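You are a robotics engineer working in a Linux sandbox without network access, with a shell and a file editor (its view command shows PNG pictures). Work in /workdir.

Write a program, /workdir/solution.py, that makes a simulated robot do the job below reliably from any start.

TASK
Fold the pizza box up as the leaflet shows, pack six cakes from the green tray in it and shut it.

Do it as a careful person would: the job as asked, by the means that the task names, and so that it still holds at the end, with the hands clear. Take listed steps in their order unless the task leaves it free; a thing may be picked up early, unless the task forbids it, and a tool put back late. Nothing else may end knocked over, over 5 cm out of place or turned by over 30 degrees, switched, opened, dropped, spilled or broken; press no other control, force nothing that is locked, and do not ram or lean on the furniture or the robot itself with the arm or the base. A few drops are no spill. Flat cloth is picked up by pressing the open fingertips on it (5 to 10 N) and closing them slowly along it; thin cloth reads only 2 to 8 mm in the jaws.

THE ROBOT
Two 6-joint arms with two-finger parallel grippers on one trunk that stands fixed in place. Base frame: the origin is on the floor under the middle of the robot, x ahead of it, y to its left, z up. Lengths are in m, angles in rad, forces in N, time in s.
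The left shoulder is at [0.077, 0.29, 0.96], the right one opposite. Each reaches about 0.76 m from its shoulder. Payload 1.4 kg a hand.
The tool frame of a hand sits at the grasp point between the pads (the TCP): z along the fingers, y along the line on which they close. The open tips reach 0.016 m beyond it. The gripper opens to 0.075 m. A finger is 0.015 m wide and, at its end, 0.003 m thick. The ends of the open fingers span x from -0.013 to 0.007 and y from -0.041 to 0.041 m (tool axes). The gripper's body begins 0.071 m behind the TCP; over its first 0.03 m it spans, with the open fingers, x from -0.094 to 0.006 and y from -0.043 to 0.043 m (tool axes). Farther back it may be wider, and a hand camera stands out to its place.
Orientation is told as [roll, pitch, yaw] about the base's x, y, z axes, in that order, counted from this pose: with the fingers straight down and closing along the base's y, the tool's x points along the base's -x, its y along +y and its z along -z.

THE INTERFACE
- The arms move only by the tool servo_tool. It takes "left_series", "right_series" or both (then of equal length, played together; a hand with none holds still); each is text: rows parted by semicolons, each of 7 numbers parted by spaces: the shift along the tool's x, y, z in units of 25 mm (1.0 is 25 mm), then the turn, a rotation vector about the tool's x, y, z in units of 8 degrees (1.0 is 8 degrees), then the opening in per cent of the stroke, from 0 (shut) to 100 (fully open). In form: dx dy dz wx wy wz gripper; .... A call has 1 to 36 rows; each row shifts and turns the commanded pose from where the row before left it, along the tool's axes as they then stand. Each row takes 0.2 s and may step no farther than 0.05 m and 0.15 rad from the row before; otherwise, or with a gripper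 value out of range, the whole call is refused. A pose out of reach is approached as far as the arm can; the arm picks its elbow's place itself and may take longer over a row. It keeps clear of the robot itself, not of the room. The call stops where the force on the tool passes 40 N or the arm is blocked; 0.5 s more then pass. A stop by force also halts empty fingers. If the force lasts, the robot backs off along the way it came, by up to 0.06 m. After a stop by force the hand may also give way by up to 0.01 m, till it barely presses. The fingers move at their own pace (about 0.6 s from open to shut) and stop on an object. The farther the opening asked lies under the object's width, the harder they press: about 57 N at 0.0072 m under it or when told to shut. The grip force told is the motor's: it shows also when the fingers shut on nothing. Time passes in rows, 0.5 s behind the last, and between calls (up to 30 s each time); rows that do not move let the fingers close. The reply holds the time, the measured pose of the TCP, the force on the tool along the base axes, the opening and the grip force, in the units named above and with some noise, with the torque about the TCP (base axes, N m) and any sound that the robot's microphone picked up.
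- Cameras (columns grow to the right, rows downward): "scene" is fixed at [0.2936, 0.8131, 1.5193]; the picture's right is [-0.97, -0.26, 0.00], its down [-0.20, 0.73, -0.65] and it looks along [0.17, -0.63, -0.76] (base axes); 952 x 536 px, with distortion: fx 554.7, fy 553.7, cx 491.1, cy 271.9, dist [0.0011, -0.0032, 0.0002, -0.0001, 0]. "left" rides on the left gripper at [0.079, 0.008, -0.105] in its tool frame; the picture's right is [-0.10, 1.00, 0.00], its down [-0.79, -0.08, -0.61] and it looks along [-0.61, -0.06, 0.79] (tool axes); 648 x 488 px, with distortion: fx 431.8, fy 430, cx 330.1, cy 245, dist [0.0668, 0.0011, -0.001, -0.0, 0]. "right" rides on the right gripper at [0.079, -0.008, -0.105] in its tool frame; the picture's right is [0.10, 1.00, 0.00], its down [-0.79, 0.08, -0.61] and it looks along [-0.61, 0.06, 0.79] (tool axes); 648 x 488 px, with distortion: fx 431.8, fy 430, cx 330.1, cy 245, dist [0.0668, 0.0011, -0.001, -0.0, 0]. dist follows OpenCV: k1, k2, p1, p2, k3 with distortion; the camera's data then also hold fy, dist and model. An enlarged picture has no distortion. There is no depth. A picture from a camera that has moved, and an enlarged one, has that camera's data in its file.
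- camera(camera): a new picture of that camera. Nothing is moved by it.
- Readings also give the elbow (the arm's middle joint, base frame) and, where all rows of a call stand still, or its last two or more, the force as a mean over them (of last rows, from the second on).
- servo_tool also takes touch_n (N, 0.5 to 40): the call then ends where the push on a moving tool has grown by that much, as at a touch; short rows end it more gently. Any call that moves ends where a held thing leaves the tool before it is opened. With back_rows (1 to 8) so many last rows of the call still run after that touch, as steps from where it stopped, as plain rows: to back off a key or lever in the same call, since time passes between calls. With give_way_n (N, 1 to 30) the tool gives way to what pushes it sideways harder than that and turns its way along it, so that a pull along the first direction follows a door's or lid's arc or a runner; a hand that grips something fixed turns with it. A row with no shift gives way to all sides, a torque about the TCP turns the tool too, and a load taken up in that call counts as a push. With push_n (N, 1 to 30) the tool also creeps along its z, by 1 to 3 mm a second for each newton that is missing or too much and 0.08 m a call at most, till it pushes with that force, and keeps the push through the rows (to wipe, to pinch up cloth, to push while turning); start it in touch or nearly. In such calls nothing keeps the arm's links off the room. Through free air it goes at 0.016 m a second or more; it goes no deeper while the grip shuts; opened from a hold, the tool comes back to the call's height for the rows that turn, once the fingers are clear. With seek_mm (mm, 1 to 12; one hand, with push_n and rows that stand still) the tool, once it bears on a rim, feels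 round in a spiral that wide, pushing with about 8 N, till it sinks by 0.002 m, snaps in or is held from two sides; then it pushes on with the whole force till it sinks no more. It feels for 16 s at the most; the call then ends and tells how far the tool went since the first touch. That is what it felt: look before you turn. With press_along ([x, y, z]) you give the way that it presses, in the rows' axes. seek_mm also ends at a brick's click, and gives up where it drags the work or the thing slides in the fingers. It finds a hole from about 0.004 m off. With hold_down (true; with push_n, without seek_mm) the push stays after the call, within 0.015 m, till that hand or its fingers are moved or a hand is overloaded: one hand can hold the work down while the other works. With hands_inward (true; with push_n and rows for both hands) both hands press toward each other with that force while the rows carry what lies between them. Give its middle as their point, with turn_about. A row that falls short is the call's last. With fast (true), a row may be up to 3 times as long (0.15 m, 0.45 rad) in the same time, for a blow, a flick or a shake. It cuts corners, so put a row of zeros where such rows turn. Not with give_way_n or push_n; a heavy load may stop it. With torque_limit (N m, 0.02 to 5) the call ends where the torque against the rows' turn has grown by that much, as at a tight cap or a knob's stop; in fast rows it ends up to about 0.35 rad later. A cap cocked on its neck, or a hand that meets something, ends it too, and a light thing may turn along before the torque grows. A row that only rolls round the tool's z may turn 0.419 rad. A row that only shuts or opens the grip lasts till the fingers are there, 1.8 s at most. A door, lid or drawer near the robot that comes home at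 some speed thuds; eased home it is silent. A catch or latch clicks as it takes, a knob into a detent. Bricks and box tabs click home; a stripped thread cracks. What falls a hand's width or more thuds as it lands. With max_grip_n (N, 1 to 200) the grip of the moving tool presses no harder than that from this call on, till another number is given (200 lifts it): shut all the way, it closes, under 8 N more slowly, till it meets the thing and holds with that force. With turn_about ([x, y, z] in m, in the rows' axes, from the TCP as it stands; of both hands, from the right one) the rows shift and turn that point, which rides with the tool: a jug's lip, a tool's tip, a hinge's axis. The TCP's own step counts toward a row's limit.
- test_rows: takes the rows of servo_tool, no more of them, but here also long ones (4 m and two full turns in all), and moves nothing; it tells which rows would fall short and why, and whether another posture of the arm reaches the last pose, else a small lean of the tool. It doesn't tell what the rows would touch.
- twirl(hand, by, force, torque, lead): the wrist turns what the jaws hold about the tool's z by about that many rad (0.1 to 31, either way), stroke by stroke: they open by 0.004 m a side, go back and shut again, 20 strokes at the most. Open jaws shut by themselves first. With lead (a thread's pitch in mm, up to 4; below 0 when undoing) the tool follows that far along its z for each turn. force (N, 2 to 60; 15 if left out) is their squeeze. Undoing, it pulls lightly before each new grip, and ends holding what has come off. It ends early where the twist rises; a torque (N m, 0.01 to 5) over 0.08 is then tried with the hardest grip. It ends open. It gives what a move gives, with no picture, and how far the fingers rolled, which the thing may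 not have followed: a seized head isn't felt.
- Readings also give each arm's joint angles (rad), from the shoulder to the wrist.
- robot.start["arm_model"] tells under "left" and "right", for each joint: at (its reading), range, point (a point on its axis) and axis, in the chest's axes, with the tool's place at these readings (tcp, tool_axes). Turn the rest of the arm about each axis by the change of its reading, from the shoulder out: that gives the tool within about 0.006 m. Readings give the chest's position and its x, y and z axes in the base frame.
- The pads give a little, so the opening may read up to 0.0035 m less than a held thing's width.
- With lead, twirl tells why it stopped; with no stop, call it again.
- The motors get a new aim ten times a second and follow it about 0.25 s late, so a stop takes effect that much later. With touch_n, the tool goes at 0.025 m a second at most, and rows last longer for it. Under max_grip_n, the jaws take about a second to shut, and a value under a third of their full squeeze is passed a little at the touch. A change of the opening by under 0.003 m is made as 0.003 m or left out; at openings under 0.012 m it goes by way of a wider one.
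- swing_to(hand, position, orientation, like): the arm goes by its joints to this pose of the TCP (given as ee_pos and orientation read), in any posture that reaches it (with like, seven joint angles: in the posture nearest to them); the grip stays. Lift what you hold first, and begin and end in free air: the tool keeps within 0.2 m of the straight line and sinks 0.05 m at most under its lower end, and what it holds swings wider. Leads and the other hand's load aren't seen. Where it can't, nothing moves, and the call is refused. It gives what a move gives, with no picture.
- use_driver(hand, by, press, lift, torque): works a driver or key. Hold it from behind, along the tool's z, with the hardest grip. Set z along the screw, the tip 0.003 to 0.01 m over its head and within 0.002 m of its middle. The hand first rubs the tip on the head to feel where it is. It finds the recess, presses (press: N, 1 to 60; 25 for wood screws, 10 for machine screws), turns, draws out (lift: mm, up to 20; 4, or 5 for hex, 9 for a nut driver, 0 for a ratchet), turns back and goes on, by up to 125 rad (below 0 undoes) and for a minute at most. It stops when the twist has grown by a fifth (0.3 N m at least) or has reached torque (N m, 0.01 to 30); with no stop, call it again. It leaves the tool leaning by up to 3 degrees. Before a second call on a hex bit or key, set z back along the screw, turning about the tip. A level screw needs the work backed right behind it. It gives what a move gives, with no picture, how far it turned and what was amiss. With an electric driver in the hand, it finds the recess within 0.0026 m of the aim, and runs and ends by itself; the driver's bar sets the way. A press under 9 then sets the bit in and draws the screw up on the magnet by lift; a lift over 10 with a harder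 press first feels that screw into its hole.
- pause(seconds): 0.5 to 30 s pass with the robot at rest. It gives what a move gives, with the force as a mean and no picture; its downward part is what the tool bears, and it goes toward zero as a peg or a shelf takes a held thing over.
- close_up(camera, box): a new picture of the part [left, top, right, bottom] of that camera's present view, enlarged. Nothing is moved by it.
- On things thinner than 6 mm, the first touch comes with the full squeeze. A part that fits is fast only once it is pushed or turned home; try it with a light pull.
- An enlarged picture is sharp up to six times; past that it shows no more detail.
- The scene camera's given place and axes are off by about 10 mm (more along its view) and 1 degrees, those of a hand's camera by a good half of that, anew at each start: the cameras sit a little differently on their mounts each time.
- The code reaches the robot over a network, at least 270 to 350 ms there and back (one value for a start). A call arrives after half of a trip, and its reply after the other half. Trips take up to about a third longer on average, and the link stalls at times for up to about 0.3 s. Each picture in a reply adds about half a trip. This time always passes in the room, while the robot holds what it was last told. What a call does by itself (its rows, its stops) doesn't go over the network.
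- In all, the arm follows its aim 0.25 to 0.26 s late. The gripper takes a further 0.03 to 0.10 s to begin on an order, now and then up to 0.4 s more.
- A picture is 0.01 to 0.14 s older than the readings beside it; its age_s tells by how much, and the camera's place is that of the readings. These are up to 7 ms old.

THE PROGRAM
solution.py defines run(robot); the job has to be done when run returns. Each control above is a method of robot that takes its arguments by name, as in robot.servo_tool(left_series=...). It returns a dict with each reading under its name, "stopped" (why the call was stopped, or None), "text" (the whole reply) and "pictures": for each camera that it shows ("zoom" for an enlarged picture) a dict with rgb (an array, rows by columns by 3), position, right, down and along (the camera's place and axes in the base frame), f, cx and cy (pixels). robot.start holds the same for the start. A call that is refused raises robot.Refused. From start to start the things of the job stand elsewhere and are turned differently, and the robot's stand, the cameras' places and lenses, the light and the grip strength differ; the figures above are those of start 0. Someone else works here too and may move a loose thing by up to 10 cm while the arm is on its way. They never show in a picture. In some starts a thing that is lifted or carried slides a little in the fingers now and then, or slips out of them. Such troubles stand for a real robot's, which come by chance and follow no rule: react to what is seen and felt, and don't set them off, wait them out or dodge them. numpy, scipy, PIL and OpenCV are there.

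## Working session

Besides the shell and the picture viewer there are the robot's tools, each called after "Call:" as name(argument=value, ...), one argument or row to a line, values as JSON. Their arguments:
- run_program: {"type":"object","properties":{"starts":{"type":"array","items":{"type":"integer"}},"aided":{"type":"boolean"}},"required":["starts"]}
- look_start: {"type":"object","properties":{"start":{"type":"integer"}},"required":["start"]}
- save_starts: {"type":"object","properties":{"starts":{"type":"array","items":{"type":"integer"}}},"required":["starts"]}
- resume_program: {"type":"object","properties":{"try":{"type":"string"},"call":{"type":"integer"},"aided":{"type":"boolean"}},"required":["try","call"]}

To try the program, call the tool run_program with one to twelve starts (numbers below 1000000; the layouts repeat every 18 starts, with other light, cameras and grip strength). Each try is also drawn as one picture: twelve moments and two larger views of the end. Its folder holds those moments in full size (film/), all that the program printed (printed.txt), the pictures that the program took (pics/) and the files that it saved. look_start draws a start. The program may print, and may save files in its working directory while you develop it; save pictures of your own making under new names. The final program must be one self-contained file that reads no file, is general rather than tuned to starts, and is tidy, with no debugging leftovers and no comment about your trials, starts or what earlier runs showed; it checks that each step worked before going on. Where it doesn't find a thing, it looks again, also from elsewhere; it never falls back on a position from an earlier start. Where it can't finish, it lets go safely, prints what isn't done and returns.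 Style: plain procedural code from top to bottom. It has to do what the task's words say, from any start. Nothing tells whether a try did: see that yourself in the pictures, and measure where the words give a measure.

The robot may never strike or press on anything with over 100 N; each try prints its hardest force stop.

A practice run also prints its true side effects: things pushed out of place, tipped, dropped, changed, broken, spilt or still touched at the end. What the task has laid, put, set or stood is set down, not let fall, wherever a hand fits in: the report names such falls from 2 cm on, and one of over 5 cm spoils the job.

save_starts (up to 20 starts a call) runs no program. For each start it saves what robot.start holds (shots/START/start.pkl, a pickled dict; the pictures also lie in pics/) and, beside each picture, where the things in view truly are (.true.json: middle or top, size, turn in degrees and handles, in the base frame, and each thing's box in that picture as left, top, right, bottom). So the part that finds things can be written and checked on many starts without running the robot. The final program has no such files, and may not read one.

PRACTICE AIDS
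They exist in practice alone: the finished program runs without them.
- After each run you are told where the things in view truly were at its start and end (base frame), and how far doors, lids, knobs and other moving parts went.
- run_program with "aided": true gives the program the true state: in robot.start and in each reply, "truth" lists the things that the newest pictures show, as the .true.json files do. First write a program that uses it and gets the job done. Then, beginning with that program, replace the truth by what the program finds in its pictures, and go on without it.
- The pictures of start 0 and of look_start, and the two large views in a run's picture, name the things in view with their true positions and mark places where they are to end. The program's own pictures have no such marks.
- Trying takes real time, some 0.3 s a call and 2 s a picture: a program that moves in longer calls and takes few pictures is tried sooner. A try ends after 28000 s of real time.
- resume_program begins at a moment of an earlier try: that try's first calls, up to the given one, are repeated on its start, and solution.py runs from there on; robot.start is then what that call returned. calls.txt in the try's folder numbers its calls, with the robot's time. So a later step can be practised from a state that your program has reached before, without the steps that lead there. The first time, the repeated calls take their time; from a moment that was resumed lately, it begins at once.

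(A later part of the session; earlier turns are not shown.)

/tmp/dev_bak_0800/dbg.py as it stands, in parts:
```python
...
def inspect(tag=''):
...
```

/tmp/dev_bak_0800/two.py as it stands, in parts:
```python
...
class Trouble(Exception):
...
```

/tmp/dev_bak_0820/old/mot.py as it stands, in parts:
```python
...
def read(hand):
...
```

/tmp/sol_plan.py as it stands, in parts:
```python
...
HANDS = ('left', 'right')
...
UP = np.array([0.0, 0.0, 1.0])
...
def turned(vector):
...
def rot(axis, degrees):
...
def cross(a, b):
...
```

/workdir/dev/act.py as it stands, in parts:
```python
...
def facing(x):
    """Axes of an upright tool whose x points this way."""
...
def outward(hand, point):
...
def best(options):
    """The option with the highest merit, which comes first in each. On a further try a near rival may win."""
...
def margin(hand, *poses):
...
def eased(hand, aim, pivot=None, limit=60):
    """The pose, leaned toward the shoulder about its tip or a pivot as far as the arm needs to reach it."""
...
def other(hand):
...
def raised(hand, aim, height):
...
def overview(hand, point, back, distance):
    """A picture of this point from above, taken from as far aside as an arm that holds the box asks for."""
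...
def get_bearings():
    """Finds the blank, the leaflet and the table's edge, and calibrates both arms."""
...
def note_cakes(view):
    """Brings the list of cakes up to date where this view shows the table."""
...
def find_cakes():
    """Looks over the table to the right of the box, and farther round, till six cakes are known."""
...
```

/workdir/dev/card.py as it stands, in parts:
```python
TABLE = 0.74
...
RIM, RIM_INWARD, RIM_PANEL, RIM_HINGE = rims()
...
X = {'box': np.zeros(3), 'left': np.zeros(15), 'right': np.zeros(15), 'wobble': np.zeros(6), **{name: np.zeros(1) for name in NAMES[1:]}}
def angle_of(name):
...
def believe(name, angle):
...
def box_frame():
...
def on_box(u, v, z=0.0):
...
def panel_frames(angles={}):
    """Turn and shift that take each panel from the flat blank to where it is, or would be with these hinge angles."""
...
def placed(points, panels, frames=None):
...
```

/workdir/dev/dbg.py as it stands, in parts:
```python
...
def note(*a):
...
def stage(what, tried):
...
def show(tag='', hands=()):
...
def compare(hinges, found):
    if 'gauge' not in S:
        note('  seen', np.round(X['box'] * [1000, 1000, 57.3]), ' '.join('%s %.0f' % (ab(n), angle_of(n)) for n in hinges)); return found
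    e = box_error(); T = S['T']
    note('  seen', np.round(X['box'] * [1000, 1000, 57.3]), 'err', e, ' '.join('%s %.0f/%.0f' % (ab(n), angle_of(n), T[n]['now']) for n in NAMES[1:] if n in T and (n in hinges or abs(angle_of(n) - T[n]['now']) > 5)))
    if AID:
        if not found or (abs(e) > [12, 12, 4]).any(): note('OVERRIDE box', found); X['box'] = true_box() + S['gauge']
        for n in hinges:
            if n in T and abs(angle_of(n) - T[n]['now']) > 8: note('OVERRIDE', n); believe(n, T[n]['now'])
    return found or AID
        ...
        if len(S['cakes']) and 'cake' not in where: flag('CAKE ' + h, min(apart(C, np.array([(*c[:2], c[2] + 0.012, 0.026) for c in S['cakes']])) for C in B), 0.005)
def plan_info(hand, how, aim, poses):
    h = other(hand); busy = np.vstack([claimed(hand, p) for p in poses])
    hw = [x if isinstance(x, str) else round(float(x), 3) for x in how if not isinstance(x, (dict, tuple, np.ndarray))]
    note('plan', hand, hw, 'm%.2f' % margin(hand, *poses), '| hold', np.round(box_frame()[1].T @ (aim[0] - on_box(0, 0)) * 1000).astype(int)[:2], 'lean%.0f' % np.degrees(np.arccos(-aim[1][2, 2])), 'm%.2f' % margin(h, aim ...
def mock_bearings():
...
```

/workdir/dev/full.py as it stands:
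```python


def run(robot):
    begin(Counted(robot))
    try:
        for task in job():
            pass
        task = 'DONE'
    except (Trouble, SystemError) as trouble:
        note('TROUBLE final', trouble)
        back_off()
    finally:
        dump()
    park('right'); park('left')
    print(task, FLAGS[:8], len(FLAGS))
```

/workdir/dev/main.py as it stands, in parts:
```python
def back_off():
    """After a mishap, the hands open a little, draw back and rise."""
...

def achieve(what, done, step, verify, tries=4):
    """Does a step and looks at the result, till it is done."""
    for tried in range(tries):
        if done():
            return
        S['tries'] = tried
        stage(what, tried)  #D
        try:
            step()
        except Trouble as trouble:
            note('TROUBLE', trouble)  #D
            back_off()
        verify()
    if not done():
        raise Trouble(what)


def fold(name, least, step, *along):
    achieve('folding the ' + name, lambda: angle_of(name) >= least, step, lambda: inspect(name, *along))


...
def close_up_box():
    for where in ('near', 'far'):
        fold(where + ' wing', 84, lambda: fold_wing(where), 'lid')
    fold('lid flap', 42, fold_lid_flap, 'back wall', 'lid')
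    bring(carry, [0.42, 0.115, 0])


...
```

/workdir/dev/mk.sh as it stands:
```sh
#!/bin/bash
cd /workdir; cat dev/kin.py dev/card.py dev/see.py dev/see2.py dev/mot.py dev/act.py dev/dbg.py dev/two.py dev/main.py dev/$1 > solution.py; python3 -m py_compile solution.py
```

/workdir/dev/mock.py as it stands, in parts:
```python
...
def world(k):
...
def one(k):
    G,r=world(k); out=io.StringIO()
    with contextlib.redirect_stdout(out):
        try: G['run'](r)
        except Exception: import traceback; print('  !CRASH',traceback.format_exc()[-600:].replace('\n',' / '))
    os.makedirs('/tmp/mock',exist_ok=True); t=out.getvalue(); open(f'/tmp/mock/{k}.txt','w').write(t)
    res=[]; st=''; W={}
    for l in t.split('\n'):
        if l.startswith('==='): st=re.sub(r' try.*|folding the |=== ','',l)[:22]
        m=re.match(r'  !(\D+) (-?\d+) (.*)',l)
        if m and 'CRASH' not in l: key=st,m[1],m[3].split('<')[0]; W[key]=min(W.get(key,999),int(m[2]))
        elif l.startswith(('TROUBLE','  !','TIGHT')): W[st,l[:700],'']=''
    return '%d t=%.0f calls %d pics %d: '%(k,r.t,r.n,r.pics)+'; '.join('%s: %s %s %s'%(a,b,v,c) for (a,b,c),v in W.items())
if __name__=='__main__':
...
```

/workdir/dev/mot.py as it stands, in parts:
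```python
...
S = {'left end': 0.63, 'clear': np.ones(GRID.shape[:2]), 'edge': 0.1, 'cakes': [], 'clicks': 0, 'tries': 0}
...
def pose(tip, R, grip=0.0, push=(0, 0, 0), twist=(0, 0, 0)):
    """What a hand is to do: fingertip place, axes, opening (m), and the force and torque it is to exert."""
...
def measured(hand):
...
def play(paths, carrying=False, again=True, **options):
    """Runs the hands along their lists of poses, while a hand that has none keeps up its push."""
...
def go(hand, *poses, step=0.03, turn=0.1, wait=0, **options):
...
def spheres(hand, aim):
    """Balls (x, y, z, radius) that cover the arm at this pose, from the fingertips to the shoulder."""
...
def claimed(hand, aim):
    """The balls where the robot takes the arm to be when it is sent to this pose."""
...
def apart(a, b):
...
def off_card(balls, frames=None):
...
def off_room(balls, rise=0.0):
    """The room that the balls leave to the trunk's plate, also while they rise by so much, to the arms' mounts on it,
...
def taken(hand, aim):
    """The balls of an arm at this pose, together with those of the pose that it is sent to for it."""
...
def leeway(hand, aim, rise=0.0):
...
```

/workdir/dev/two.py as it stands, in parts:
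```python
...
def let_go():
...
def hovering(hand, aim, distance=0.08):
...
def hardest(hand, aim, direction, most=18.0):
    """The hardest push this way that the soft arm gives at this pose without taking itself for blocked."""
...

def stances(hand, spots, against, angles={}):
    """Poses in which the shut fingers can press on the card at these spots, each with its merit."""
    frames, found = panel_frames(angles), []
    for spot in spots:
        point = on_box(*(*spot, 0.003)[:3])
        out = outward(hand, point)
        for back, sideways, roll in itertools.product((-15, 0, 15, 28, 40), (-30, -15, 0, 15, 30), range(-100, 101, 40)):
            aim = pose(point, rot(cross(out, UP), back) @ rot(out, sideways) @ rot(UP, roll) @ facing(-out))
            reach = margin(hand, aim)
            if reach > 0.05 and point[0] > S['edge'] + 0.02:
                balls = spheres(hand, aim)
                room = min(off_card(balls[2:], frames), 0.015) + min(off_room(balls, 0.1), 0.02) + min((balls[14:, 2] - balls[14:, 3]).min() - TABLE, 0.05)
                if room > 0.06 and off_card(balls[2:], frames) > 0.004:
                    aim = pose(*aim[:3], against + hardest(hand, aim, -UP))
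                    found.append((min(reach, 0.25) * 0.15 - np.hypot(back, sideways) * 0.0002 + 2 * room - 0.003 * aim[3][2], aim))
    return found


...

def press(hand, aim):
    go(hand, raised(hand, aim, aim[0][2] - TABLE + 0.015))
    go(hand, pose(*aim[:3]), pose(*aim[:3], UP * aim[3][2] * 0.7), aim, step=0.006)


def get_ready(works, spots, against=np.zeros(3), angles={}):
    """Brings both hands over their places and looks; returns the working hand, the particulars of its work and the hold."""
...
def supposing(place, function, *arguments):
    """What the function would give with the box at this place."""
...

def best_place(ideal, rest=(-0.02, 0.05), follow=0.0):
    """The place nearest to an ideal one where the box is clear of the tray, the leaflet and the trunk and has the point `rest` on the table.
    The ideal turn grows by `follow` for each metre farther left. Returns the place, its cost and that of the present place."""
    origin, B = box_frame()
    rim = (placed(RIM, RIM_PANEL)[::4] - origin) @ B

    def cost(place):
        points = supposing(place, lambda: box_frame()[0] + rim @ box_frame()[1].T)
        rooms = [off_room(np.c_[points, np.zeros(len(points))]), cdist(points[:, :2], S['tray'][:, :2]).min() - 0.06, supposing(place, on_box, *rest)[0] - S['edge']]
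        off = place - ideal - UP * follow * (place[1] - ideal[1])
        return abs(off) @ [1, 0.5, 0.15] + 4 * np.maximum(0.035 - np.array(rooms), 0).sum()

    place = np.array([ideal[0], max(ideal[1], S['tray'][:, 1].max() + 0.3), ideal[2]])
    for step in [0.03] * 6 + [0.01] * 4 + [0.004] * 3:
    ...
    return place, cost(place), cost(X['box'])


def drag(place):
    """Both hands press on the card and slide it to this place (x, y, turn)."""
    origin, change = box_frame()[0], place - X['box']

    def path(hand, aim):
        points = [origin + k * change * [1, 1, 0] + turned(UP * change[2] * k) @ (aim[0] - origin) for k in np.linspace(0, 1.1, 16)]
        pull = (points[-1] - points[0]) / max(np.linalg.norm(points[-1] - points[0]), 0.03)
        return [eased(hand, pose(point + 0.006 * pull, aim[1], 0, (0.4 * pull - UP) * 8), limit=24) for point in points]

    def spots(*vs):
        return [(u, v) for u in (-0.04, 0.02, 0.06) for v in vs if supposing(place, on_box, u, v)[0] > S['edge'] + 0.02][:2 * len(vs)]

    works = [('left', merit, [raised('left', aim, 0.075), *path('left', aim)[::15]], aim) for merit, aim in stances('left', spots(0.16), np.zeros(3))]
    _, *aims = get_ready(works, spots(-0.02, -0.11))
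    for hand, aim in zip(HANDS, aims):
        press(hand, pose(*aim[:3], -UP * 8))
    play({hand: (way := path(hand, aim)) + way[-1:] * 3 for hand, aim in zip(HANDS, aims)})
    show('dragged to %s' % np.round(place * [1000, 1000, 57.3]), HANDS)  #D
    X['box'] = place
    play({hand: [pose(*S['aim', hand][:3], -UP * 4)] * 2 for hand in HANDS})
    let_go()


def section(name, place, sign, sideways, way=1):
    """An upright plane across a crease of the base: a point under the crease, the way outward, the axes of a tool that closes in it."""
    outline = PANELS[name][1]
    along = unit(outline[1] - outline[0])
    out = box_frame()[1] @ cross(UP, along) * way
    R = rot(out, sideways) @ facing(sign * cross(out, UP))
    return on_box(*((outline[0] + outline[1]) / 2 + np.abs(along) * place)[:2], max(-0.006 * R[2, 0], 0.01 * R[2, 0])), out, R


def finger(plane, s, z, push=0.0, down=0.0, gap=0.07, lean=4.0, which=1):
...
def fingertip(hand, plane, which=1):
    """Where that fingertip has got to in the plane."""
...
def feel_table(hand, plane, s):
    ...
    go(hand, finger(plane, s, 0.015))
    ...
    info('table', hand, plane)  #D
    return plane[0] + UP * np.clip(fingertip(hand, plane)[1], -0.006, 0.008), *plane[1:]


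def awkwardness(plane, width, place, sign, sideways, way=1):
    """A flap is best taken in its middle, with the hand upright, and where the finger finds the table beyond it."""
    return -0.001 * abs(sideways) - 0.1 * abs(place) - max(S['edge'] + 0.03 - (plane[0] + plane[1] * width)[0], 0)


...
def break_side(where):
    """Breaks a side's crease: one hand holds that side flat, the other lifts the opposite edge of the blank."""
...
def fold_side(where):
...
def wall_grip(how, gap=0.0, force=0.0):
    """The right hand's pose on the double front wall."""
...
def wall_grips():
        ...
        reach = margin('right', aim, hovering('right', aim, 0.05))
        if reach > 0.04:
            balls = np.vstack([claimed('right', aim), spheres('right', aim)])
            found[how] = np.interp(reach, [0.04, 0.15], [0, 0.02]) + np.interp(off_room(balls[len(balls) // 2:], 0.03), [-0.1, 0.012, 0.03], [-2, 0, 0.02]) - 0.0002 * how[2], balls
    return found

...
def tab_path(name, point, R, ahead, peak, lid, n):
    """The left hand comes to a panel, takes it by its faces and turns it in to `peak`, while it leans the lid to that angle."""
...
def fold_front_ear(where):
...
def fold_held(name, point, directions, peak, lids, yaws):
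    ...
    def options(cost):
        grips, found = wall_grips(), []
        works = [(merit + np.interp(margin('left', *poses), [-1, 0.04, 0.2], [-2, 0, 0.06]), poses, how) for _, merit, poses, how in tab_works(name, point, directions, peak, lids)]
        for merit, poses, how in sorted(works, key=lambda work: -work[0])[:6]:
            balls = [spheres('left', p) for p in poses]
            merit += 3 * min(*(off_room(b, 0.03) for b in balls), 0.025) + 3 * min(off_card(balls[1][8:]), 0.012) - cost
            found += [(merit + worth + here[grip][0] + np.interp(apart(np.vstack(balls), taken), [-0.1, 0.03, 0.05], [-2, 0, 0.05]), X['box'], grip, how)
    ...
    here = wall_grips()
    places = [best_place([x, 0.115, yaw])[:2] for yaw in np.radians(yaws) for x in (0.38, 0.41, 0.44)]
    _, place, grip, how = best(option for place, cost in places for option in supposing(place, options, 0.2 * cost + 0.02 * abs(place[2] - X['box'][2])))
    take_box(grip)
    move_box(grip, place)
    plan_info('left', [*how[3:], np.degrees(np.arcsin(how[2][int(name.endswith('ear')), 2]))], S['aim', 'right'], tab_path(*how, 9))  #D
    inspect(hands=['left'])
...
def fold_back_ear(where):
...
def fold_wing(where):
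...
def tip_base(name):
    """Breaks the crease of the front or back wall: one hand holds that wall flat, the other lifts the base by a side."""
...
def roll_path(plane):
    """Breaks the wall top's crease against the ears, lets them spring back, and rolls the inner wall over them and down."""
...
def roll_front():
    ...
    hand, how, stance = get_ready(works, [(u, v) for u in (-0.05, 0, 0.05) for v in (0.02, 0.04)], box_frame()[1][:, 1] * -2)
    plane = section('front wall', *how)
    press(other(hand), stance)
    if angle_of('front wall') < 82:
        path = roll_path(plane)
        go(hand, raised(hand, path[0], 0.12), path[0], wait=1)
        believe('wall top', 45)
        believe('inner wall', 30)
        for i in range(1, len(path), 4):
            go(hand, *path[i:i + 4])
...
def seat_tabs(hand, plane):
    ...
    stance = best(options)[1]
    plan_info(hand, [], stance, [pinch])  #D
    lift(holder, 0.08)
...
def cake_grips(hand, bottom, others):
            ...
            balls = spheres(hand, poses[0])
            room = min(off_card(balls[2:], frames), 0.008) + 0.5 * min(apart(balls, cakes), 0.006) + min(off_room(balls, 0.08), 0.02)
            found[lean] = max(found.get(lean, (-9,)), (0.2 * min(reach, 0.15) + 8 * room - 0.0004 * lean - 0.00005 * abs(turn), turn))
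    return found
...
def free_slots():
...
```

View /tmp/a.png

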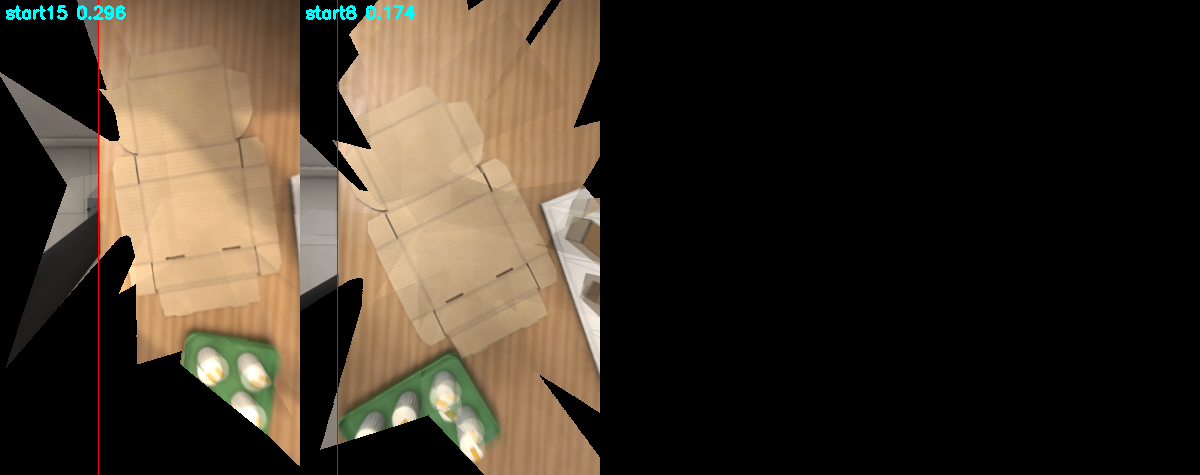

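```bash
cd /workdir; cat > dev/ed.py <<'E'
def sub(f,a,b,n=1):
    f='/workdir/dev/'+f; s=open(f).read(); assert s.count(a)>=1,(f,a); open(f,'w').write(s.replace(a,b) if n==0 else s.replace(a,b,n))
def block(f,start,end,new):
    f='/workdir/dev/'+f; s=open(f).read(); a=s.index(start); b=s.index(end,a+1) if end else len(s); open(f,'w').write(s[:a]+new+s[b:])
E
python3 - <<'E'
exec(open('/workdir/dev/ed.py').read())
block('two.py','def stances(','def press(','''def reach_merit(hand, *poses):
    return np.interp(margin(hand, *poses), [-1, 0.04, 0.2], [-2, 0, 0.05])


def room_merit(room, least, ample):
    """Room counts a little up to an ample measure, and heavily where it falls under the least."""
    return np.interp(room, [least - 0.1, least, ample], [-2, 0, 2.5 * (ample - least)])


def stances(hand, spots, against, angles={}):
    """Poses in which the shut fingers can press on the card at these spots, each with its merit."""
    frames, found = panel_frames(angles), []
    for spot in spots:
        point = on_box(*(*spot, 0.003)[:3])
        out = outward(hand, point)
        for back, sideways, roll in itertools.product((-15, 0, 15, 28, 40), (-30, -15, 0, 15, 30), range(-100, 101, 40)):
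            aim = pose(point, rot(cross(out, UP), back) @ rot(out, sideways) @ rot(UP, roll) @ facing(-out))
            if point[0] > S['edge'] + 0.012 and (reach := margin(hand, aim)) > 0.05:
                balls = spheres(hand, aim)
                if (room := off_card(balls[2:], frames)) > 0.004 and (height := (balls[14:, 2] - balls[14:, 3]).min() - TABLE) > 0.025:
                    aim = pose(*aim[:3], against + hardest(hand, aim, -UP))
                    room = min(room, 0.015) + min(height, 0.05)
                    found.append((min(reach, 0.25) * 0.15 - np.hypot(back, sideways) * 0.0002 + 2 * room - 0.003 * aim[3][2]
                                  + room_merit(leeway(hand, aim, 0.1), 0.01, 0.025), aim))
    return [stance for stance in found if stance[0] > 0]


def team_up(works, spots, against, angles):
    """The best pair of a work, given as (hand, merit, poses, particulars), and a hold for the other hand."""
    pairs, frames = [], panel_frames()
    for hand in {work[0] for work in works}:
        holder = other(hand)
        holds = [(merit, aim, claimed(holder, raised(holder, aim, 0.075)), taken(holder, aim)) for merit, aim in stances(holder, spots, against, angles)]
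        rated = [(merit + reach_merit(hand, *poses) + 3 * min(off_card(spheres(hand, poses[1])[8:], frames), 0.012), poses, how)
                 for worker, merit, poses, how in works if worker == hand]
        for merit, poses, how in sorted(rated, key=lambda work: -work[0])[:14]:
            waiting, busy = claimed(hand, poses[0]), np.vstack([taken(hand, p) for p in poses])
            merit += room_merit(min(leeway(hand, p, 0.05) for p in poses), 0.008, 0.022)
            for worth, aim, over, down in holds:
                spin = max(abs(cross(p[0] - aim[0], p[3])[2]) for p in poses)
                room = room_merit(min(apart(over, waiting), apart(down, busy)), 0.028, 0.048)
                pairs.append((merit + worth + room - 0.2 * max(spin - 0.25, 0), hand, how, aim, poses))
    merit, hand, how, aim, poses = best(pairs)
    plan_info(hand, how, aim, poses, merit)  #D
    return hand, how, aim, poses[0]


''')
block('two.py','def drag(','def section(','''def drag(place):
    """Both hands press on the card and slide it to this place (x, y, turn); where the soft arms lag, they are sent farther."""
    origin, change = box_frame()[0], place - X['box']

    def path(hand, aim):
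        points = [origin + k * change * [1, 1, 0] + turned(UP * change[2] * k) @ (aim[0] - origin) for k in np.linspace(0, 1, 16)]
        pull = (points[-1] - points[0]) / max(np.linalg.norm(points[-1] - points[0]), 0.03)
        return [eased(hand, pose(point + 0.003 * pull, aim[1], 0, (0.5 * pull - UP) * 6), limit=24) for point in points]

    def spots(*vs):
        return [(u, v) for u in (-0.04, 0.02, 0.06) for v in vs if supposing(place, on_box, u, v)[0] > S['edge'] + 0.02][:2 * len(vs)]

    works = [('left', merit, [raised('left', aim, 0.075), *path('left', aim)[::15]], aim) for merit, aim in stances('left', spots(0.16), np.zeros(3))]
    _, *aims = get_ready(works, spots(-0.02, -0.11))
    for hand, aim in zip(HANDS, aims):
        press(hand, pose(*aim[:3], -UP * 6))
    play({hand: (way := path(hand, aim)) + way[-1:] * 2 for hand, aim in zip(HANDS, aims)})
    for _ in range(4):
        lags = {hand: (S['aim', hand][0] - measured(hand)[0]) * [1, 1, 0] for hand in HANDS}
        show('dragged to %s' % np.round(place * [1000, 1000, 57.3]), HANDS)  #D
        if max(map(np.linalg.norm, lags.values())) < 0.006:
            break
        for hand, lag in lags.items():
            S['trim', hand] = S['trim', hand] + lag * min(0.9, 0.018 / (np.linalg.norm(lag) + 1e-6))
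        play({hand: [S['aim', hand]] * 3 for hand in HANDS})
    X['box'] = place
    S.update({('trim', hand): np.zeros(3) for hand in HANDS})
    play({hand: [pose(*S['aim', hand][:3], -UP * 4)] * 2 for hand in HANDS})
    let_go()


''')
sub('two.py',"""            balls = np.vstack([claimed('right', aim), spheres('right', aim)])
            found[how] = np.interp(reach, [0.04, 0.15], [0, 0.02]) + np.interp(off_room(balls[len(balls) // 2:], 0.03), [-0.1, 0.012, 0.03], [-2, 0, 0.02]) - 0.0002 * how[2], balls
""","""            room = min(leeway('right', aim), leeway('right', hovering('right', wall_grip(how, 0.05))))
            found[how] = np.interp(reach, [0.04, 0.15], [0, 0.02]) + room_merit(room, 0.012, 0.022) - 0.0002 * how[2], taken('right', aim)
""")
sub('two.py',"""(merit + np.interp(margin('left', *poses), [-1, 0.04, 0.2], [-2, 0, 0.06]), poses, how)""","""(merit + reach_merit('left', *poses), poses, how)""")
block('two.py',"            balls = [spheres('left', p) for p in poses]\n","        return found","""            busy = np.vstack([taken('left', p) for p in poses])
            merit += room_merit(min(leeway('left', p, 0.03) for p in poses), 0.012, 0.028) + 3 * min(off_card(spheres('left', poses[1])[8:]), 0.012) - cost
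            found += [(merit + worth + here[grip][0] + room_merit(apart(busy, holding), 0.035, 0.055), X['box'], grip, how)
                      for grip, (worth, holding) in grips.items() if grip in here]
""")
sub('two.py',"    _, place, grip, how = best(option","    merit, place, grip, how = best(option")
sub('two.py',"tab_path(*how, 9))  #D","tab_path(*how, 9), merit)  #D")
sub('two.py',"plan_info(hand, [], stance, [pinch])","plan_info(hand, [], stance, [pinch], 0)")
sub('two.py',"min(off_room(balls, 0.08), 0.02)\n","min(*(leeway(hand, p) for p in (poses[0], hovering(hand, poses[1], 0.03))), 0.02)\n")
sub('dbg.py',"def plan_info(hand, how, aim, poses):","def plan_info(hand, how, aim, poses, merit):")
sub('dbg.py',"note('plan', hand, hw,","note('plan %.2f' % merit, hand, hw, 'room%.0f/%.0f' % (min(leeway(hand, p) for p in poses) * 1000, leeway(h, aim) * 1000),")
sub('main.py',"""def fold(name, least, step, *along):
    achieve('folding the ' + name, lambda: angle_of(name) >= least, step, lambda: inspect(name, *along))""","""def fold(name, least, step, *bearers):
    achieve('folding the ' + name, lambda: angle_of(name) >= least, step, lambda: inspect(*bearers, name))""")
sub('main.py',"lambda: fold_wing(where), 'lid')","lambda: fold_wing(where), 'back wall', 'lid')")
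E
sh dev/mk.sh full.py; cat > dev/scan.py <<'E'
"""python3 dev/scan.py LAYOUT 'xs' 'ys' 'yaws' steps: merit of each step's plan by box place, with the place's own room"""
import sys,itertools,io,contextlib; sys.path.insert(0,'/workdir/dev')
import numpy as np, mock
from multiprocessing import Pool
class Done(Exception): pass
k=int(sys.argv[1]); G,r=mock.world(k); S,X=G['S'],G['X']
with contextlib.redirect_stdout(io.StringIO()):
    G['begin'](r); G['get_bearings']()
S['tray']=np.array(S['mock cakes'])
def plan_info(hand,how,aim,poses,merit): raise Done(merit,hand[0],G['margin'](hand,*poses),[x for x in how if isinstance(x,(int,float))])
G['plan_info']=plan_info
N,F='near','far'
ST={'bn':({},lambda:G['break_side'](N)),'bf':({},lambda:G['break_side'](F)),'sn':({'near side':9,'far side':9},lambda:G['fold_side'](N)),'sf':({'near side':87,'far side':9},lambda:G['fold_side'](F))}
A={'near side':87,'far side':87}
ST['en']=(dict(A),lambda:G['fold_front_ear'](N)); A['near front ear']=82; ST['ef']=(dict(A),lambda:G['fold_front_ear'](F)); A['far front ear']=82
ST['tb']=(dict(A),lambda:G['tip_base']('front wall')); A['front wall']=8; ST['rf']=(dict(A),G['raise_front']); A['front wall']=44; ST['ro']=(dict(A),G['roll_front'])
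A.update({n:90 for n in ('front wall','wall top','inner wall','near back ear','far back ear')}); ST['li']=(dict(A),G['raise_lid'])
def one(p):
    out=[]
    for s in sys.argv[5].split(','):
        for n in G['NAMES'][1:]: G['believe'](n,ST[s][0].get(n,0))
        X['box']=np.array([p[0],p[1],np.radians(p[2])])
        if not out:
            pts=G['placed'](G['RIM'],G['RIM_PANEL']); room=min(G['off_room'](np.c_[pts,np.zeros(len(pts))]),G['cdist'](pts[:,:2],S['tray'][:,:2]).min()-.06)
            if room<float(sys.argv[6] if len(sys.argv)>6 else .005): return
        try: ST[s][1]()
        except Done as d: m,h,mg,how=d.args; out.append('%s %5.2f %s%3d'%(s,m,h,how[2] if len(how)>2 and s not in('en','ef') else 0))
        except G['Trouble']: out.append('%s  none     '%s)
    return '%.2f %.2f %3d room%3.0f | '%(*p,room*1000)+' | '.join(out)
with Pool(2) as P:
    for l in P.imap(one,list(itertools.product(*[eval('['+a+']') for a in sys.argv[2:5]]))):
        if l: print(l,flush=True)
E
export OMP_NUM_THREADS=1; time python3 dev/scan.py 3 .395 .22 15 bn,bf,sn,sf,en,ef,tb,rf,ro;  time python3 dev/scan.py 15 .38,.41,.44 .26,.29,.32 -15,0,15,30 bn,bf,sn,sf
```

```text
0.40 0.22  15 room 36 | bn  0.42 l  0 | bf  0.39 r-24 | sn  0.38 r-24 | sf  0.35 l-12 | en  0.40 l  0 | ef  0.41 l  0 | tb  0.39 l-30 | rf  0.39 r 30 | ro  0.39 r 30
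0.38 0.26 -15 room  9 | bn  none      | bf  0.30 l  0 | sn  0.30 l 12 | sf  0.33 r 42
0.38 0.26  30 room 13 | bn  0.42 l  0 | bf  0.33 r-36 | sn  0.34 r-42 | sf  0.34 l-12
0.38 0.29 -15 room 35 | bn  none      | bf  0.29 l  6 | sn  0.29 l  6 | sf  0.29 l -6
0.38 0.29   0 room 19 | bn  none      | bf  0.25 r-36 | sn  0.26 r-42 | sf  0.31 l -6
0.38 0.29  15 room 30 | bn  none      | bf  0.31 r-36 | sn  0.32 r-36 | sf  0.33 l -6
0.38 0.29  30 room 29 | bn  0.42 l  0 | bf  0.31 r-24 | sn  0.31 r-24 | sf  0.33 l-12
0.38 0.32 -15 room 43 | bn  none      | bf  0.27 l  6 | sn  0.28 l  6 | sf  0.28 l -6
0.38 0.32   0 room 48 | bn  none      | bf  0.10 r-36 | sn  0.23 r-42 | sf  0.30 l -6
0.38 0.32  15 room 30 | bn  none      | bf  0.19 r-36 | sn  0.30 r-42 | sf  0.33 l -6
0.38 0.32  30 room 29 | bn  0.41 l  0 | bf  0.26 r-36 | sn  0.24 r-42 | sf  0.31 l -6
0.41 0.29 -15 room 14 | bn  0.30 l  0 | bf  0.31 l  0 | sn  0.32 l  6 | sf  0.24 l  0
0.41 0.29   0 room 14 | bn  none      | bf  0.29 r-36 | sn  0.33 r-42 | sf  0.32 l-12
0.41 0.29  15 room 29 | bn  0.41 l  0 | bf  0.27 r-36 | sn  0.34 r-42 | sf  0.35 l-12
0.41 0.29  30 room 21 | bn  0.41 l  0 | bf  0.33 r-36 | sn  0.26 r-30 | sf  0.32 l-18
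0.41 0.32 -15 room 40 | bn  0.02 l  6 | bf  0.29 l  0 | sn  0.30 l  6 | sf  0.12 l  6
0.41 0.32   0 room 44 | bn  none      | bf  0.16 r-36 | sn  0.28 r-42 | sf  0.23 l  0
0.41 0.32  15 room 45 | bn  0.40 l  0 | bf  0.11 r-36 | sn  0.23 r-42 | sf  0.35 l-12
0.41 0.32  30 room 29 | bn  0.40 l  0 | bf  0.25 r-36 | sn  0.15 r-42 | sf  0.25 l-18
0.44 0.29   0 room 12 | bn  0.37 l  0 | bf  0.22 r-36 | sn  0.35 r-42 | sf  0.25 l  0
0.44 0.29  15 room 21 | bn  0.38 l  0 | bf  0.23 r-36 | sn  0.32 r-42 | sf  0.34 l-36
0.44 0.29  30 room  7 | bn  0.40 l -6 | bf  0.22 r-36 | sn  0.09 r-42 | sf  0.33 l-30
0.44 0.32 -15 room 29 | bn  0.24 l -6 | bf -0.38 r-36 | sn  0.28 l 18 | sf  0.03 l  0
0.44 0.32   0 room 42 | bn  0.36 l  0 | bf -0.03 r-36 | sn  0.22 r-42 | sf  0.22 l  0
0.44 0.32  15 room 49 | bn  0.36 l -6 | bf -0.12 r-36 | sn  0.17 r-42 | sf  0.28 l -6
0.44 0.32  30 room 34 | bn  0.39 l -6 | bf -0.07 r-36 | sn -0.19 r-42 | sf  0.25 l-24
real	0m24.222s
user	0m24.053s
sys	0m0.424s

real	1m53.057s
user	3m32.768s
sys	0m0.404s
```

```bash
cd /workdir; export OMP_NUM_THREADS=1; time python3 dev/scan.py 1 .42,.445,.47,.49 .16,.22,.28 0,15,30 bn,bf,sn,sf | awk '{print}' | cut -c1-100; python3 dev/scan.py 8 .38,.41,.44 .26,.29,.32 0,15,30 bn,bf,sn,sf
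```

```text
0.42 0.16   0 room 39 | bn  none      | bf  0.28 r-18 | sn  0.28 r-24 | sf  0.37 l-30
0.42 0.16  15 room 42 | bn  none      | bf  0.31 r-12 | sn  0.30 r-24 | sf  0.37 l-30
0.42 0.16  30 room 25 | bn  none      | bf  0.35 r -6 | sn  0.34 r -6 | sf  0.38 l-36
0.42 0.22   0 room 94 | bn  none      | bf  0.28 r-30 | sn  0.28 r-30 | sf  0.36 l-24
0.42 0.22  15 room 52 | bn  none      | bf  0.30 r-30 | sn  0.29 r-30 | sf  0.36 l-18
0.42 0.22  30 room 29 | bn  none      | bf  0.33 r-24 | sn  0.33 r-24 | sf  0.35 l-30
0.42 0.28   0 room 94 | bn  none      | bf  0.23 r-36 | sn  0.27 r-42 | sf  0.30 l-12
0.42 0.28  15 room 52 | bn  none      | bf  0.24 r-36 | sn  0.28 r-42 | sf  0.36 l-18
0.42 0.28  30 room 29 | bn  none      | bf  0.27 r-36 | sn  0.20 r-30 | sf  0.34 l-24
0.45 0.16   0 room 41 | bn  none      | bf  0.30 r-18 | sn  0.30 r-30 | sf  0.33 l-30
0.45 0.16  15 room 35 | bn  none      | bf  0.33 r-24 | sn  0.32 r-18 | sf  0.37 l-42
0.45 0.16  30 room 22 | bn  0.40 l-24 | bf  0.37 r -6 | sn  0.37 r  0 | sf  0.38 l-36
0.45 0.22   0 room100 | bn  none      | bf  0.30 r-36 | sn  0.30 r-36 | sf  0.33 l-18
0.45 0.22  15 room 72 | bn  none      | bf  0.32 r-36 | sn  0.31 r-36 | sf  0.37 l-30
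0.45 0.22  30 room 37 | bn  0.40 l-24 | bf  0.33 r-36 | sn  0.31 r-30 | sf  0.36 l-42
0.45 0.28   0 room 95 | bn  none      | bf  0.17 r-36 | sn  0.29 r-42 | sf  0.28 l -6
0.45 0.28  15 room 72 | bn  none      | bf  0.19 r-36 | sn  0.27 r-42 | sf  0.34 l-36
0.45 0.28  30 room 37 | bn  0.38 l-24 | bf  0.21 r-36 | sn  0.07 r-42 | sf  0.33 l-30
0.47 0.16   0 room 41 | bn  none      | bf  0.32 r-24 | sn  0.32 r-30 | sf  0.24 l-36
0.47 0.16  15 room 29 | bn  0.39 l-30 | bf  0.34 r-24 | sn  0.34 r-24 | sf  0.37 l-36
0.47 0.16  30 room 23 | bn  0.40 l-24 | bf  0.37 r-30 | sn  0.36 r-12 | sf  0.37 l-30
0.47 0.22   0 room101 | bn  none      | bf  0.31 r-36 | sn  0.32 r-36 | sf  0.23 l-36
0.47 0.22  15 room 88 | bn  0.37 l-12 | bf  0.31 r-36 | sn  0.33 r-42 | sf  0.35 l-42
0.47 0.22  30 room 53 | bn  0.39 l-30 | bf  0.25 r-24 | sn  0.24 r-30 | sf  0.34 l-42
0.47 0.28   0 room 95 | bn  none      | bf  0.18 r-36 | sn  0.28 r-42 | sf  0.05 l-24
0.47 0.28  15 room 86 | bn  0.35 l-12 | bf  0.01 r-36 | sn  0.20 r-42 | sf  0.32 l-30
0.47 0.28  30 room 53 | bn  0.38 l-18 | bf -0.07 r-36 | sn -0.22 r-42 | sf  0.29 l-30
0.49 0.16   0 room 41 | bn  0.10 l-36 | bf  0.33 r-36 | sn  0.35 r-30 | sf  0.08 l-42
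0.49 0.16  15 room 26 | bn  0.37 l-18 | bf  0.35 r-30 | sn  0.36 r-30 | sf  0.35 l-42
0.49 0.16  30 room 29 | bn  0.39 l-36 | bf  0.34 r-30 | sn  0.30 r-42 | sf  0.36 l-42
0.49 0.22   0 room100 | bn  0.02 l-36 | bf  0.31 r-36 | sn  0.34 r-36 | sf  0.01 l-30
0.49 0.22  15 room 86 | bn  0.35 l-36 | bf  0.24 r-36 | sn  0.33 r-42 | sf  0.32 l-36
0.49 0.22  30 room 69 | bn  0.38 l-36 | bf  0.18 r-36 | sn  0.02 r-42 | sf  0.34 l-42
0.49 0.28   0 room 95 | bn -0.08 l-18 | bf  0.02 r-36 | sn  0.23 r-42 | sf -0.14 l-12
0.49 0.28  15 room 86 | bn  0.26 l-18 | bf -0.04 r-30 | sn  0.07 r-42 | sf  0.21 l-24
0.49 0.28  30 room 69 | bn  0.37 l-36 | bf -0.31 r-36 | sn -0.46 r-42 | sf  0.27 l-36
0.38 0.26   0 room 14 | bn  0.41 l  0 | bf  0.36 r-36 | sn  0.35 r-36 | sf  0.29 l -6
0.38 0.26  15 room  7 | bn  0.42 l  0 | bf  0.39 r-36 | sn  0.39 r-30 | sf  0.33 l -6
0.38 0.29   0 room 30 | bn  0.39 l  0 | bf  0.33 r-36 | sn  0.34 r-42 | sf  0.27 l -6
0.38 0.29  15 room 30 | bn  0.41 l  0 | bf  0.37 r-36 | sn  0.38 r-36 | sf  0.33 l -6
0.38 0.29  30 room 24 | bn  0.41 l  0 | bf  0.35 r-24 | sn  0.35 r-24 | sf  0.33 l-12
0.38 0.32   0 room 28 | bn  0.37 l  0 | bf  0.19 r-36 | sn  0.31 r-42 | sf  0.22 l  0
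0.38 0.32  15 room 30 | bn  0.39 l  0 | bf  0.26 r-36 | sn  0.36 r-42 | sf  0.31 l -6
0.38 0.32  30 room 27 | bn  0.41 l  0 | bf  0.30 r-36 | sn  0.28 r-42 | sf  0.31 l -6
0.41 0.26   0 room  7 | bn  0.37 l  0 | bf  0.36 r-36 | sn  0.38 r-36 | sf  0.25 l-12
0.41 0.29  15 room 20 | bn  0.17 l-12 | bf  0.30 r-36 | sn  0.37 r-42 | sf  0.04 l -6
0.41 0.29  30 room  9 | bn  0.39 l-18 | bf  0.34 r-36 | sn  0.27 r-30 | sf  0.32 l-18
0.41 0.32  15 room 13 | bn -0.02 l  6 | bf  0.12 r-36 | sn  0.26 r-42 | sf -0.12 l-12
real	2m27.752s
user	4m47.105s
sys	0m0.393s
```

```bash
cd /workdir; python3 - <<'E'
exec(open('/workdir/dev/ed.py').read())
block('two.py','def best_place(','def drag(','''def best_place(ideal, rest=(-0.025, 0.06)):
    """The place nearest to an ideal one (x, y, degrees) where the box is clear of the tray, the leaflet and the trunk
    and has the point `rest` on the table. Returns the place, its cost and that of the present place."""
    origin, B = box_frame()
    rim, ideal = (placed(RIM, RIM_PANEL)[::4] - origin) @ B, np.multiply(ideal, [1, 1, np.pi / 180])

    def cost(place):
        points = supposing(place, lambda: box_frame()[0] + rim @ box_frame()[1].T)
        rooms = [off_room(np.c_[points, np.zeros(len(points))]), cdist(points[:, :2], S['tray'][:, :2]).min() - 0.06, supposing(place, on_box, *rest)[0] - S['edge']]
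        return abs(place - ideal) @ [1, 0.5, 0.15] + 3 * np.maximum(0.028 - np.array(rooms), 0).sum()

    place = np.array([ideal[0], max(ideal[1], S['tray'][:, 1].max() + 0.3), ideal[2]])
    for step in [0.03] * 6 + [0.01] * 4 + [0.004] * 3:
        place = min((place + np.multiply(way, [step, step, 3 * step]) for way in itertools.product((0, -1, 1), repeat=3)), key=cost)
    return place, cost(place), cost(X['box'])


''')
sub('two.py',"np.clip(fingertip(hand, plane)[1], -0.006, 0.008)","np.clip(fingertip(hand, plane)[1], -0.003, 0.008)")
sub('two.py','''and where the finger finds the table beyond it."""
    return -0.001 * abs(sideways) - 0.1 * abs(place) - max(S['edge'] + 0.03 - (plane[0] + plane[1] * width)[0], 0)''','''and not just at the table's edge."""
    return -0.001 * abs(sideways) - 0.1 * abs(place) - 3 * max(0.025 - abs((plane[0] + plane[1] * width)[0] - S['edge'] - 0.005), 0)''')
sub('two.py',"best_place([x, 0.115, yaw])[:2] for yaw in np.radians(yaws)","best_place([x, 0.115, yaw])[:2] for yaw in yaws")
sub('two.py',"        if reach > 0.04:\n            room = min(leeway('right', aim)","        if reach > 0.04 and aim[0][0] > S['edge'] + 0.012:\n            room = min(leeway('right', aim)")
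sub('two.py',"""    plane = section('front wall', *how)
    press(other(hand), stance)
    if angle_of('front wall') < 82:
        path = roll_path(plane)
        go(hand, raised(hand, path[0], 0.12), path[0], wait=1)
        believe('wall top', 45)
        believe('inner wall', 30)
""","""    plane = section('front wall', *how)
    press(other(hand), stance)
    if angle_of('front wall') < 82:
        path = roll_path(plane)
        go(hand, raised(hand, path[0], 0.12), path[0], wait=1)
""")
block('main.py','def achieve(',None,'''def attempt(step, *arguments):
    try:
        step(*arguments)
    except Trouble as trouble:
        note('TROUBLE', trouble)  #D
        back_off()


def bring(move, *wishes):
    """Moves the box till it stands about as well as it can."""
    for _ in range(3):
        place, cost, present = best_place(*wishes)
        if present < cost + 0.022:
            return
        stage('bring %s %.3f -> %.3f' % (np.round(place * [1000, 1000, 57.3]), present, cost), 0)  #D
        attempt(move, place)
        inspect()


def achieve(what, done, step, verify, place=None, tries=4):
    """Brings the box to its place, does a step and looks at the result, till it is done."""
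    for S['tries'] in range(tries):
        if done():
            return
        if place:
            bring(*place)
        stage(what, S['tries'])  #D
        attempt(step)
        verify()
    if not done():
        raise Trouble(what)


def fold(name, least, step, place=None, bearers=()):
    achieve('folding the ' + name, lambda: angle_of(name) >= least, step, lambda: inspect(*bearers, name), place)


def check_front_wall():
    rolls = [(90, 90)] + [(0, 0), (40, 10), (45, 55)] * (S['clicks'] < 2)
    inspect('front wall', guesses=[{'wall top': top, 'inner wall': inner} for top, inner in rolls])


def count_cakes():
    if len(S['cakes']) != 6:
        inspect()
        S['cakes'] = []
        note_cakes(overview('right', on_box(0, 0), 0, 0.36))
        find_cakes()


def job():
    flat, formed, lid = (drag, (0.39, 0.22, 17)), (carry, (0.42, 0.115, 0)), ('back wall', 'lid')
    yield 'find the box and the cakes'
    get_bearings()
    find_cakes()
    S['tray'] = np.array(S['cakes'])
    yield 'fold up the sides'
    fold('near side', 6, lambda: break_side('near'), (*flat, (-0.119, -0.06)))
    fold('far side', 6, lambda: break_side('far'), (*flat, (-0.119, -0.06)))
    for where in ('near', 'far'):
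        fold(where + ' side', 76, lambda: fold_side(where), (*flat, (-0.119, -0.06)))
    yield 'fold in the front ears'
    for where in ('near', 'far'):
        fold(where + ' front ear', 68, lambda: fold_front_ear(where), flat, [where + ' side'])
    yield 'raise the front wall and roll it over'
    fold('front wall', 5, lambda: tip_base('front wall'), flat)
    fold('front wall', 30, raise_front, flat)
    achieve('rolling over the front wall', lambda: angle_of('front wall') > 82 and S['clicks'] >= 2, roll_front, check_front_wall)
    yield 'fold in the back ears'
    for where in ('near', 'far'):
        fold(where + ' back ear', 72, lambda: fold_back_ear(where))
    yield 'raise the back wall and the lid'
    achieve('raising the lid', lambda: angle_of('back wall') > 15 and angle_of('lid') > 30, raise_lid, lambda: inspect(*lid), formed)
    yield 'fold in the wings and the lid flap'
    for where in ('near', 'far'):
        fold(where + ' wing', 80, lambda: fold_wing(where), None, lid)
    fold('lid flap', 42, fold_lid_flap, None, lid)
    yield 'pack the cakes'
    bring(*formed)
    achieve('packing the cakes', lambda: not free_slots(), pack_cake, count_cakes, None, 12)
    yield 'shut the lid'
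    inspect(*lid)
    achieve('shutting the lid', lambda: angle_of('back wall') > 78 and angle_of('lid') > 82, shut_lid, lambda: inspect(*lid))
''')
sub('mock.py',"'%s: %s %s %s'%(a,b,v,c)","'%s: %s %s %s'%(a,b.replace('right','r').replace('left','l'),v,c)")
sub('mock.py',"        elif l.startswith(('TROUBLE'","        elif l.startswith('plan ') and 0!=float(l.split()[1])<(.0 if 'ear' in st or 'wing' in st or 'flap' in st else .2): W[st,l[:10],'']=''\n        elif l.startswith(('TROUBLE'")
E
sh dev/mk.sh full.py; export OMP_NUM_THREADS=1; time python3 dev/mock.py '1,8,15,3,17,14,4,11' | cut -c1-1200
```

```text
1 t=1334 calls 428 pics 75: near side: LOW r 15 feel_table; near side: LOW r 16 raise_flap; lid flap: CARD l -4 travel; shutting the lid: REACH l -62 travel
8 t=1348 calls 430 pics 75: rolling over the front: LOW r 19 roll_front; rolling over the front: LOW r 18 seat_tabs; rolling over the front: LOW r 18 lift; rolling over the front: LOW r 18 travel; rolling over the front: LOW r 18 press; rolling over the front: LOW r 18 let_go; near back ear: plan -0.66  ; near back ear: CLOSE 5 bend_tab; near back ear: NEAR -5 bend_tab; near back ear: CLOSE 21 leave_box; lid flap: CARD l -10 travel; shutting the lid: REACH l -123 travel; shutting the lid: REACH l -23 settle
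15 t=1365 calls 432 pics 75: rolling over the front: LOW r 19 roll_front; rolling over the front: LOW r 18 seat_tabs; rolling over the front: LOW r 18 lift; rolling over the front: LOW r 18 travel; rolling over the front: LOW r 18 press; rolling over the front: LOW r 18 let_go; near back ear: plan -0.55  ; near back ear: CLOSE 5 travel; near back ear: NEAR 11 travel; near back ear: CLOSE 4 settle; near back ear: CLOSE -7 bend_tab; near back ear: NEAR -1 bend_tab; near back ear: CLOSE 23 lift; near back ear: NEAR 12 lift; near back ear: CLOSE 12 leave_box; near back ear: NEAR 14 leave_box; near wing: CARD l -5 travel; lid flap: CARD l -10 travel; packing the cakes: CARD l -8 park; shutting the lid: REACH l -103 travel; shutting the lid: REACH l 4 settle
3 t=1310 calls 418 pics 73: lid flap: CARD l -5 travel; shutting the lid: REACH l -48 travel
17 t=1348 calls 439 pics 77: near side: ROOM l -11 feel_table; near side: ROOM l -4 catch_edge; near side: ROOM l -10 break_side; near side: ROOM l -10 let_go; near side: ROOM l -2 travel; far side: plan 0.01   ; far side: ROOM r -20 feel_table; far side: ROOM r -14 catch_edge; far side: ROOM r -6 break_side; far side: ROOM r -6 let_go; near side: ROOM r -16 feel_table; near side: ROOM r -8 raise_flap; far side: plan 0.17   ; far side: ROOM l -9 feel_table; far side: ROOM l -3 raise_flap; far front ear: plan -0.44  ; far front ear: ROOM l -13 travel; far front ear: ROOM l -21 settle; far front ear: ROOM l -29 bend_tab; rolling over the front: CLOSE 23 press; rolling over the front: CLOSE 23 seat_tabs; rolling over the front: CLOSE 18 let_go; near back ear: plan -0.69  ; near back ear: CLOSE -1 bend_tab; near back ear: NEAR -4 bend_tab; near back ear: CLOSE 21 leave_box; far back ear: plan -0.10  ; far back ear: ROOM l 3 travel; far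 back ear: ROOM l 2 settle; far back ear: ROOM l -1 bend_tab; far back ear: NEAR 20 bend_tab; far back ear: ROOM l 2 lift; lid flap: CARD l -4 travel; lid flap: REACH l -8 bend_tab; shutting the lid: REACH l -31 travel
14 t=1333 calls 429 pics 75: near side: ROOM l 4 feel_table; near side: ROOM l 5 break_side; near side: ROOM l 5 let_go; near side: ROOM l 0 travel; far side: plan 0.10   ; far side: ROOM r -17 feel_table; far side: ROOM r -10 catch_edge; far side: ROOM r -9 break_side; far side: ROOM r -9 let_go; near side: ROOM r -15 feel_table; near side: ROOM r -7 raise_flap; far front ear: plan -0.32  ; far front ear: ROOM l -4 travel; far front ear: ROOM l -14 settle; far front ear: ROOM l -25 bend_tab; lid flap: CARD l -10 travel
4 t=1307 calls 417 pics 73: near back ear: CLOSE 27 leave_box; lid flap: CARD l -2 travel; shutting the lid: REACH l -165 travel; shutting the lid: REACH l -62 settle
11 t=1291 calls 417 pics 73: near back ear: CLOSE 28 leave_box; near wing: CARD l -5 travel; lid flap: CARD l -3 travel; shutting the lid: REACH l -119 travel; shutting the lid: REACH l -17 settle
real	4m22.450s
user	8m32.028s
sys	0m2.397s
```

```bash
cd /workdir; export OMP_NUM_THREADS=1; cat > /tmp/t.py <<'E'
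import sys,io,contextlib; sys.path.insert(0,'/workdir/dev')
import numpy as np, mock,cv2
I=[]
for k in 17,14,8,7,13,15:
    G,r=mock.world(k); S,X=G['S'],G['X']
    with contextlib.redirect_stdout(io.StringIO()):
        G['begin'](r); G['get_bearings']()
    v=G['view_of']('scene',r.start['pictures']['scene'],r.start); l,f=G['from_above'](v,0)
    im=np.clip(np.exp(l)*1.8,0,255).astype(np.uint8)[:,:,::-1].copy(); im[abs(S['clear'])<.003]=(0,0,255)
    for x in np.arange(.2,.8,.1): im[:,int(round((x-.1)/.002))]//=2
    for y in np.arange(-.3,.7,.1): im[int(round((y+.6)/.002))]//=2
    im[300]=255
    im=im[130:,:330][::-1].copy(); cv2.putText(im,str(k),(5,18),0,.55,(255,255,0),2); I.append(im)
cv2.imwrite('/tmp/a.png',np.vstack([np.hstack(I[:3]),np.hstack(I[3:])]))
E
python3 /tmp/t.py; grep -h '=== bring\|^plan' /tmp/mock/17.txt | cut -c1-130
```

```text
=== bring [346. 212.  15.] 0.228 -> 0.054 try 0 t=70 call 34 real 4 cpu 127
plan 0.63 left [0.0] room34/91 m0.68 | hold [ 20 -20] lean15 m0.30 apart86 card19 F-16
plan 0.24 left [-0.015, -1.0, -6.0, -1.0] room1/24 m0.39 | hold [-119  -60] lean15 m0.77 apart72 card22 F-18
plan 0.01 right [-0.045, -1.0, -36.0, -1.0] room-7/25 m0.77 | hold [119 -10] lean31 m1.01 apart68 card18 F-18
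plan 0.07 right [-0.045, -1.0, -42.0] room-4/54 m0.99 | hold [ 55 -10] lean33 m0.97 apart51 card18 F-18
plan 0.17 left [0.015, 1.0, -6.0] room2/32 m0.24 | hold [-55 -60] lean28 m1.03 apart62 card4 F-13
=== bring [390. 220.  17.] 0.067 -> 0.000 try 0 t=299 call 120 real 19 cpu 142
plan 0.62 left [0.0] room38/36 m0.59 | hold [-40 -20] lean15 m0.26 apart88 card19 F-16
plan 0.40 left ['near front ear', 0.0, 140.0, 0.0] room27/34 m0.28 | hold [  30 -170] lean40 m0.30 apart80 card13 F-15
plan -0.44 left ['far front ear', 12.0, 140.0, 0.0] room-29/49 m0.05 | hold [ -70 -170] lean21 m0.53 apart73 card12 F-17
plan 0.38 left ['near', 0.055, 1.0, -30.0] room21/59 m0.19 | hold [  0 -99] lean40 m0.24 apart81 card13 F-14
plan 0.39 right [-0.02, 1.0, 30.0] room80/54 m0.29 | hold [-40  25] lean21 m0.70 apart70 card15 F-18
plan 0.39 right [-0.03, 1.0, 30.0] room47/31 m0.23 | hold [ 0 40] lean30 m0.84 apart65 card15 F-18
plan 0.00 right [] room61/36 m0.48 | hold [ 70 -77] lean40 m0.93 apart27 card19 F-18
plan -0.69 left [12.0, 156.0, 0.0, 0.0] room10/94 m0.19 | hold [ 60 -78] lean40 m0.93 apart-1 card-7 F-8
plan -0.10 left [0.0, 156.0, 0.0, 0.0] room-1/42 m0.25 | hold [-20 -78] lean30 m1.16 apart38 card-4 F-8
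=== bring [414. 117.  19.] 0.080 -> 0.057 try 0 t=755 call 293 real 40 cpu 162
plan 0.34 left [0.015, -1.0, -18.0, 1.0] room26/24 m0.25 | hold [-40   5] lean40 m1.08 apart85 card6 F-11
plan 0.25 left [0.0, 157.0, 38.0, 20.0] room34/108 m0.40 | hold [-60 -78] lean0 m0.29 apart88 card-5 F-8
plan 0.24 left [0.0, 157.0, 53.0, -8.0] room75/113 m0.23 | hold [-60 -78] lean0 m0.23 apart80 card-5 F-8
plan 0.07 left [0.0, 118.0, 15.0, 20.0] room100/33 m-0.01 | hold [-60 -78] lean30 m1.21 apart64 card-4 F-8
=== bring [416. 115.   9.] 0.050 -> 0.028 try 0 t=1072 call 409 real 59 cpu 181
```

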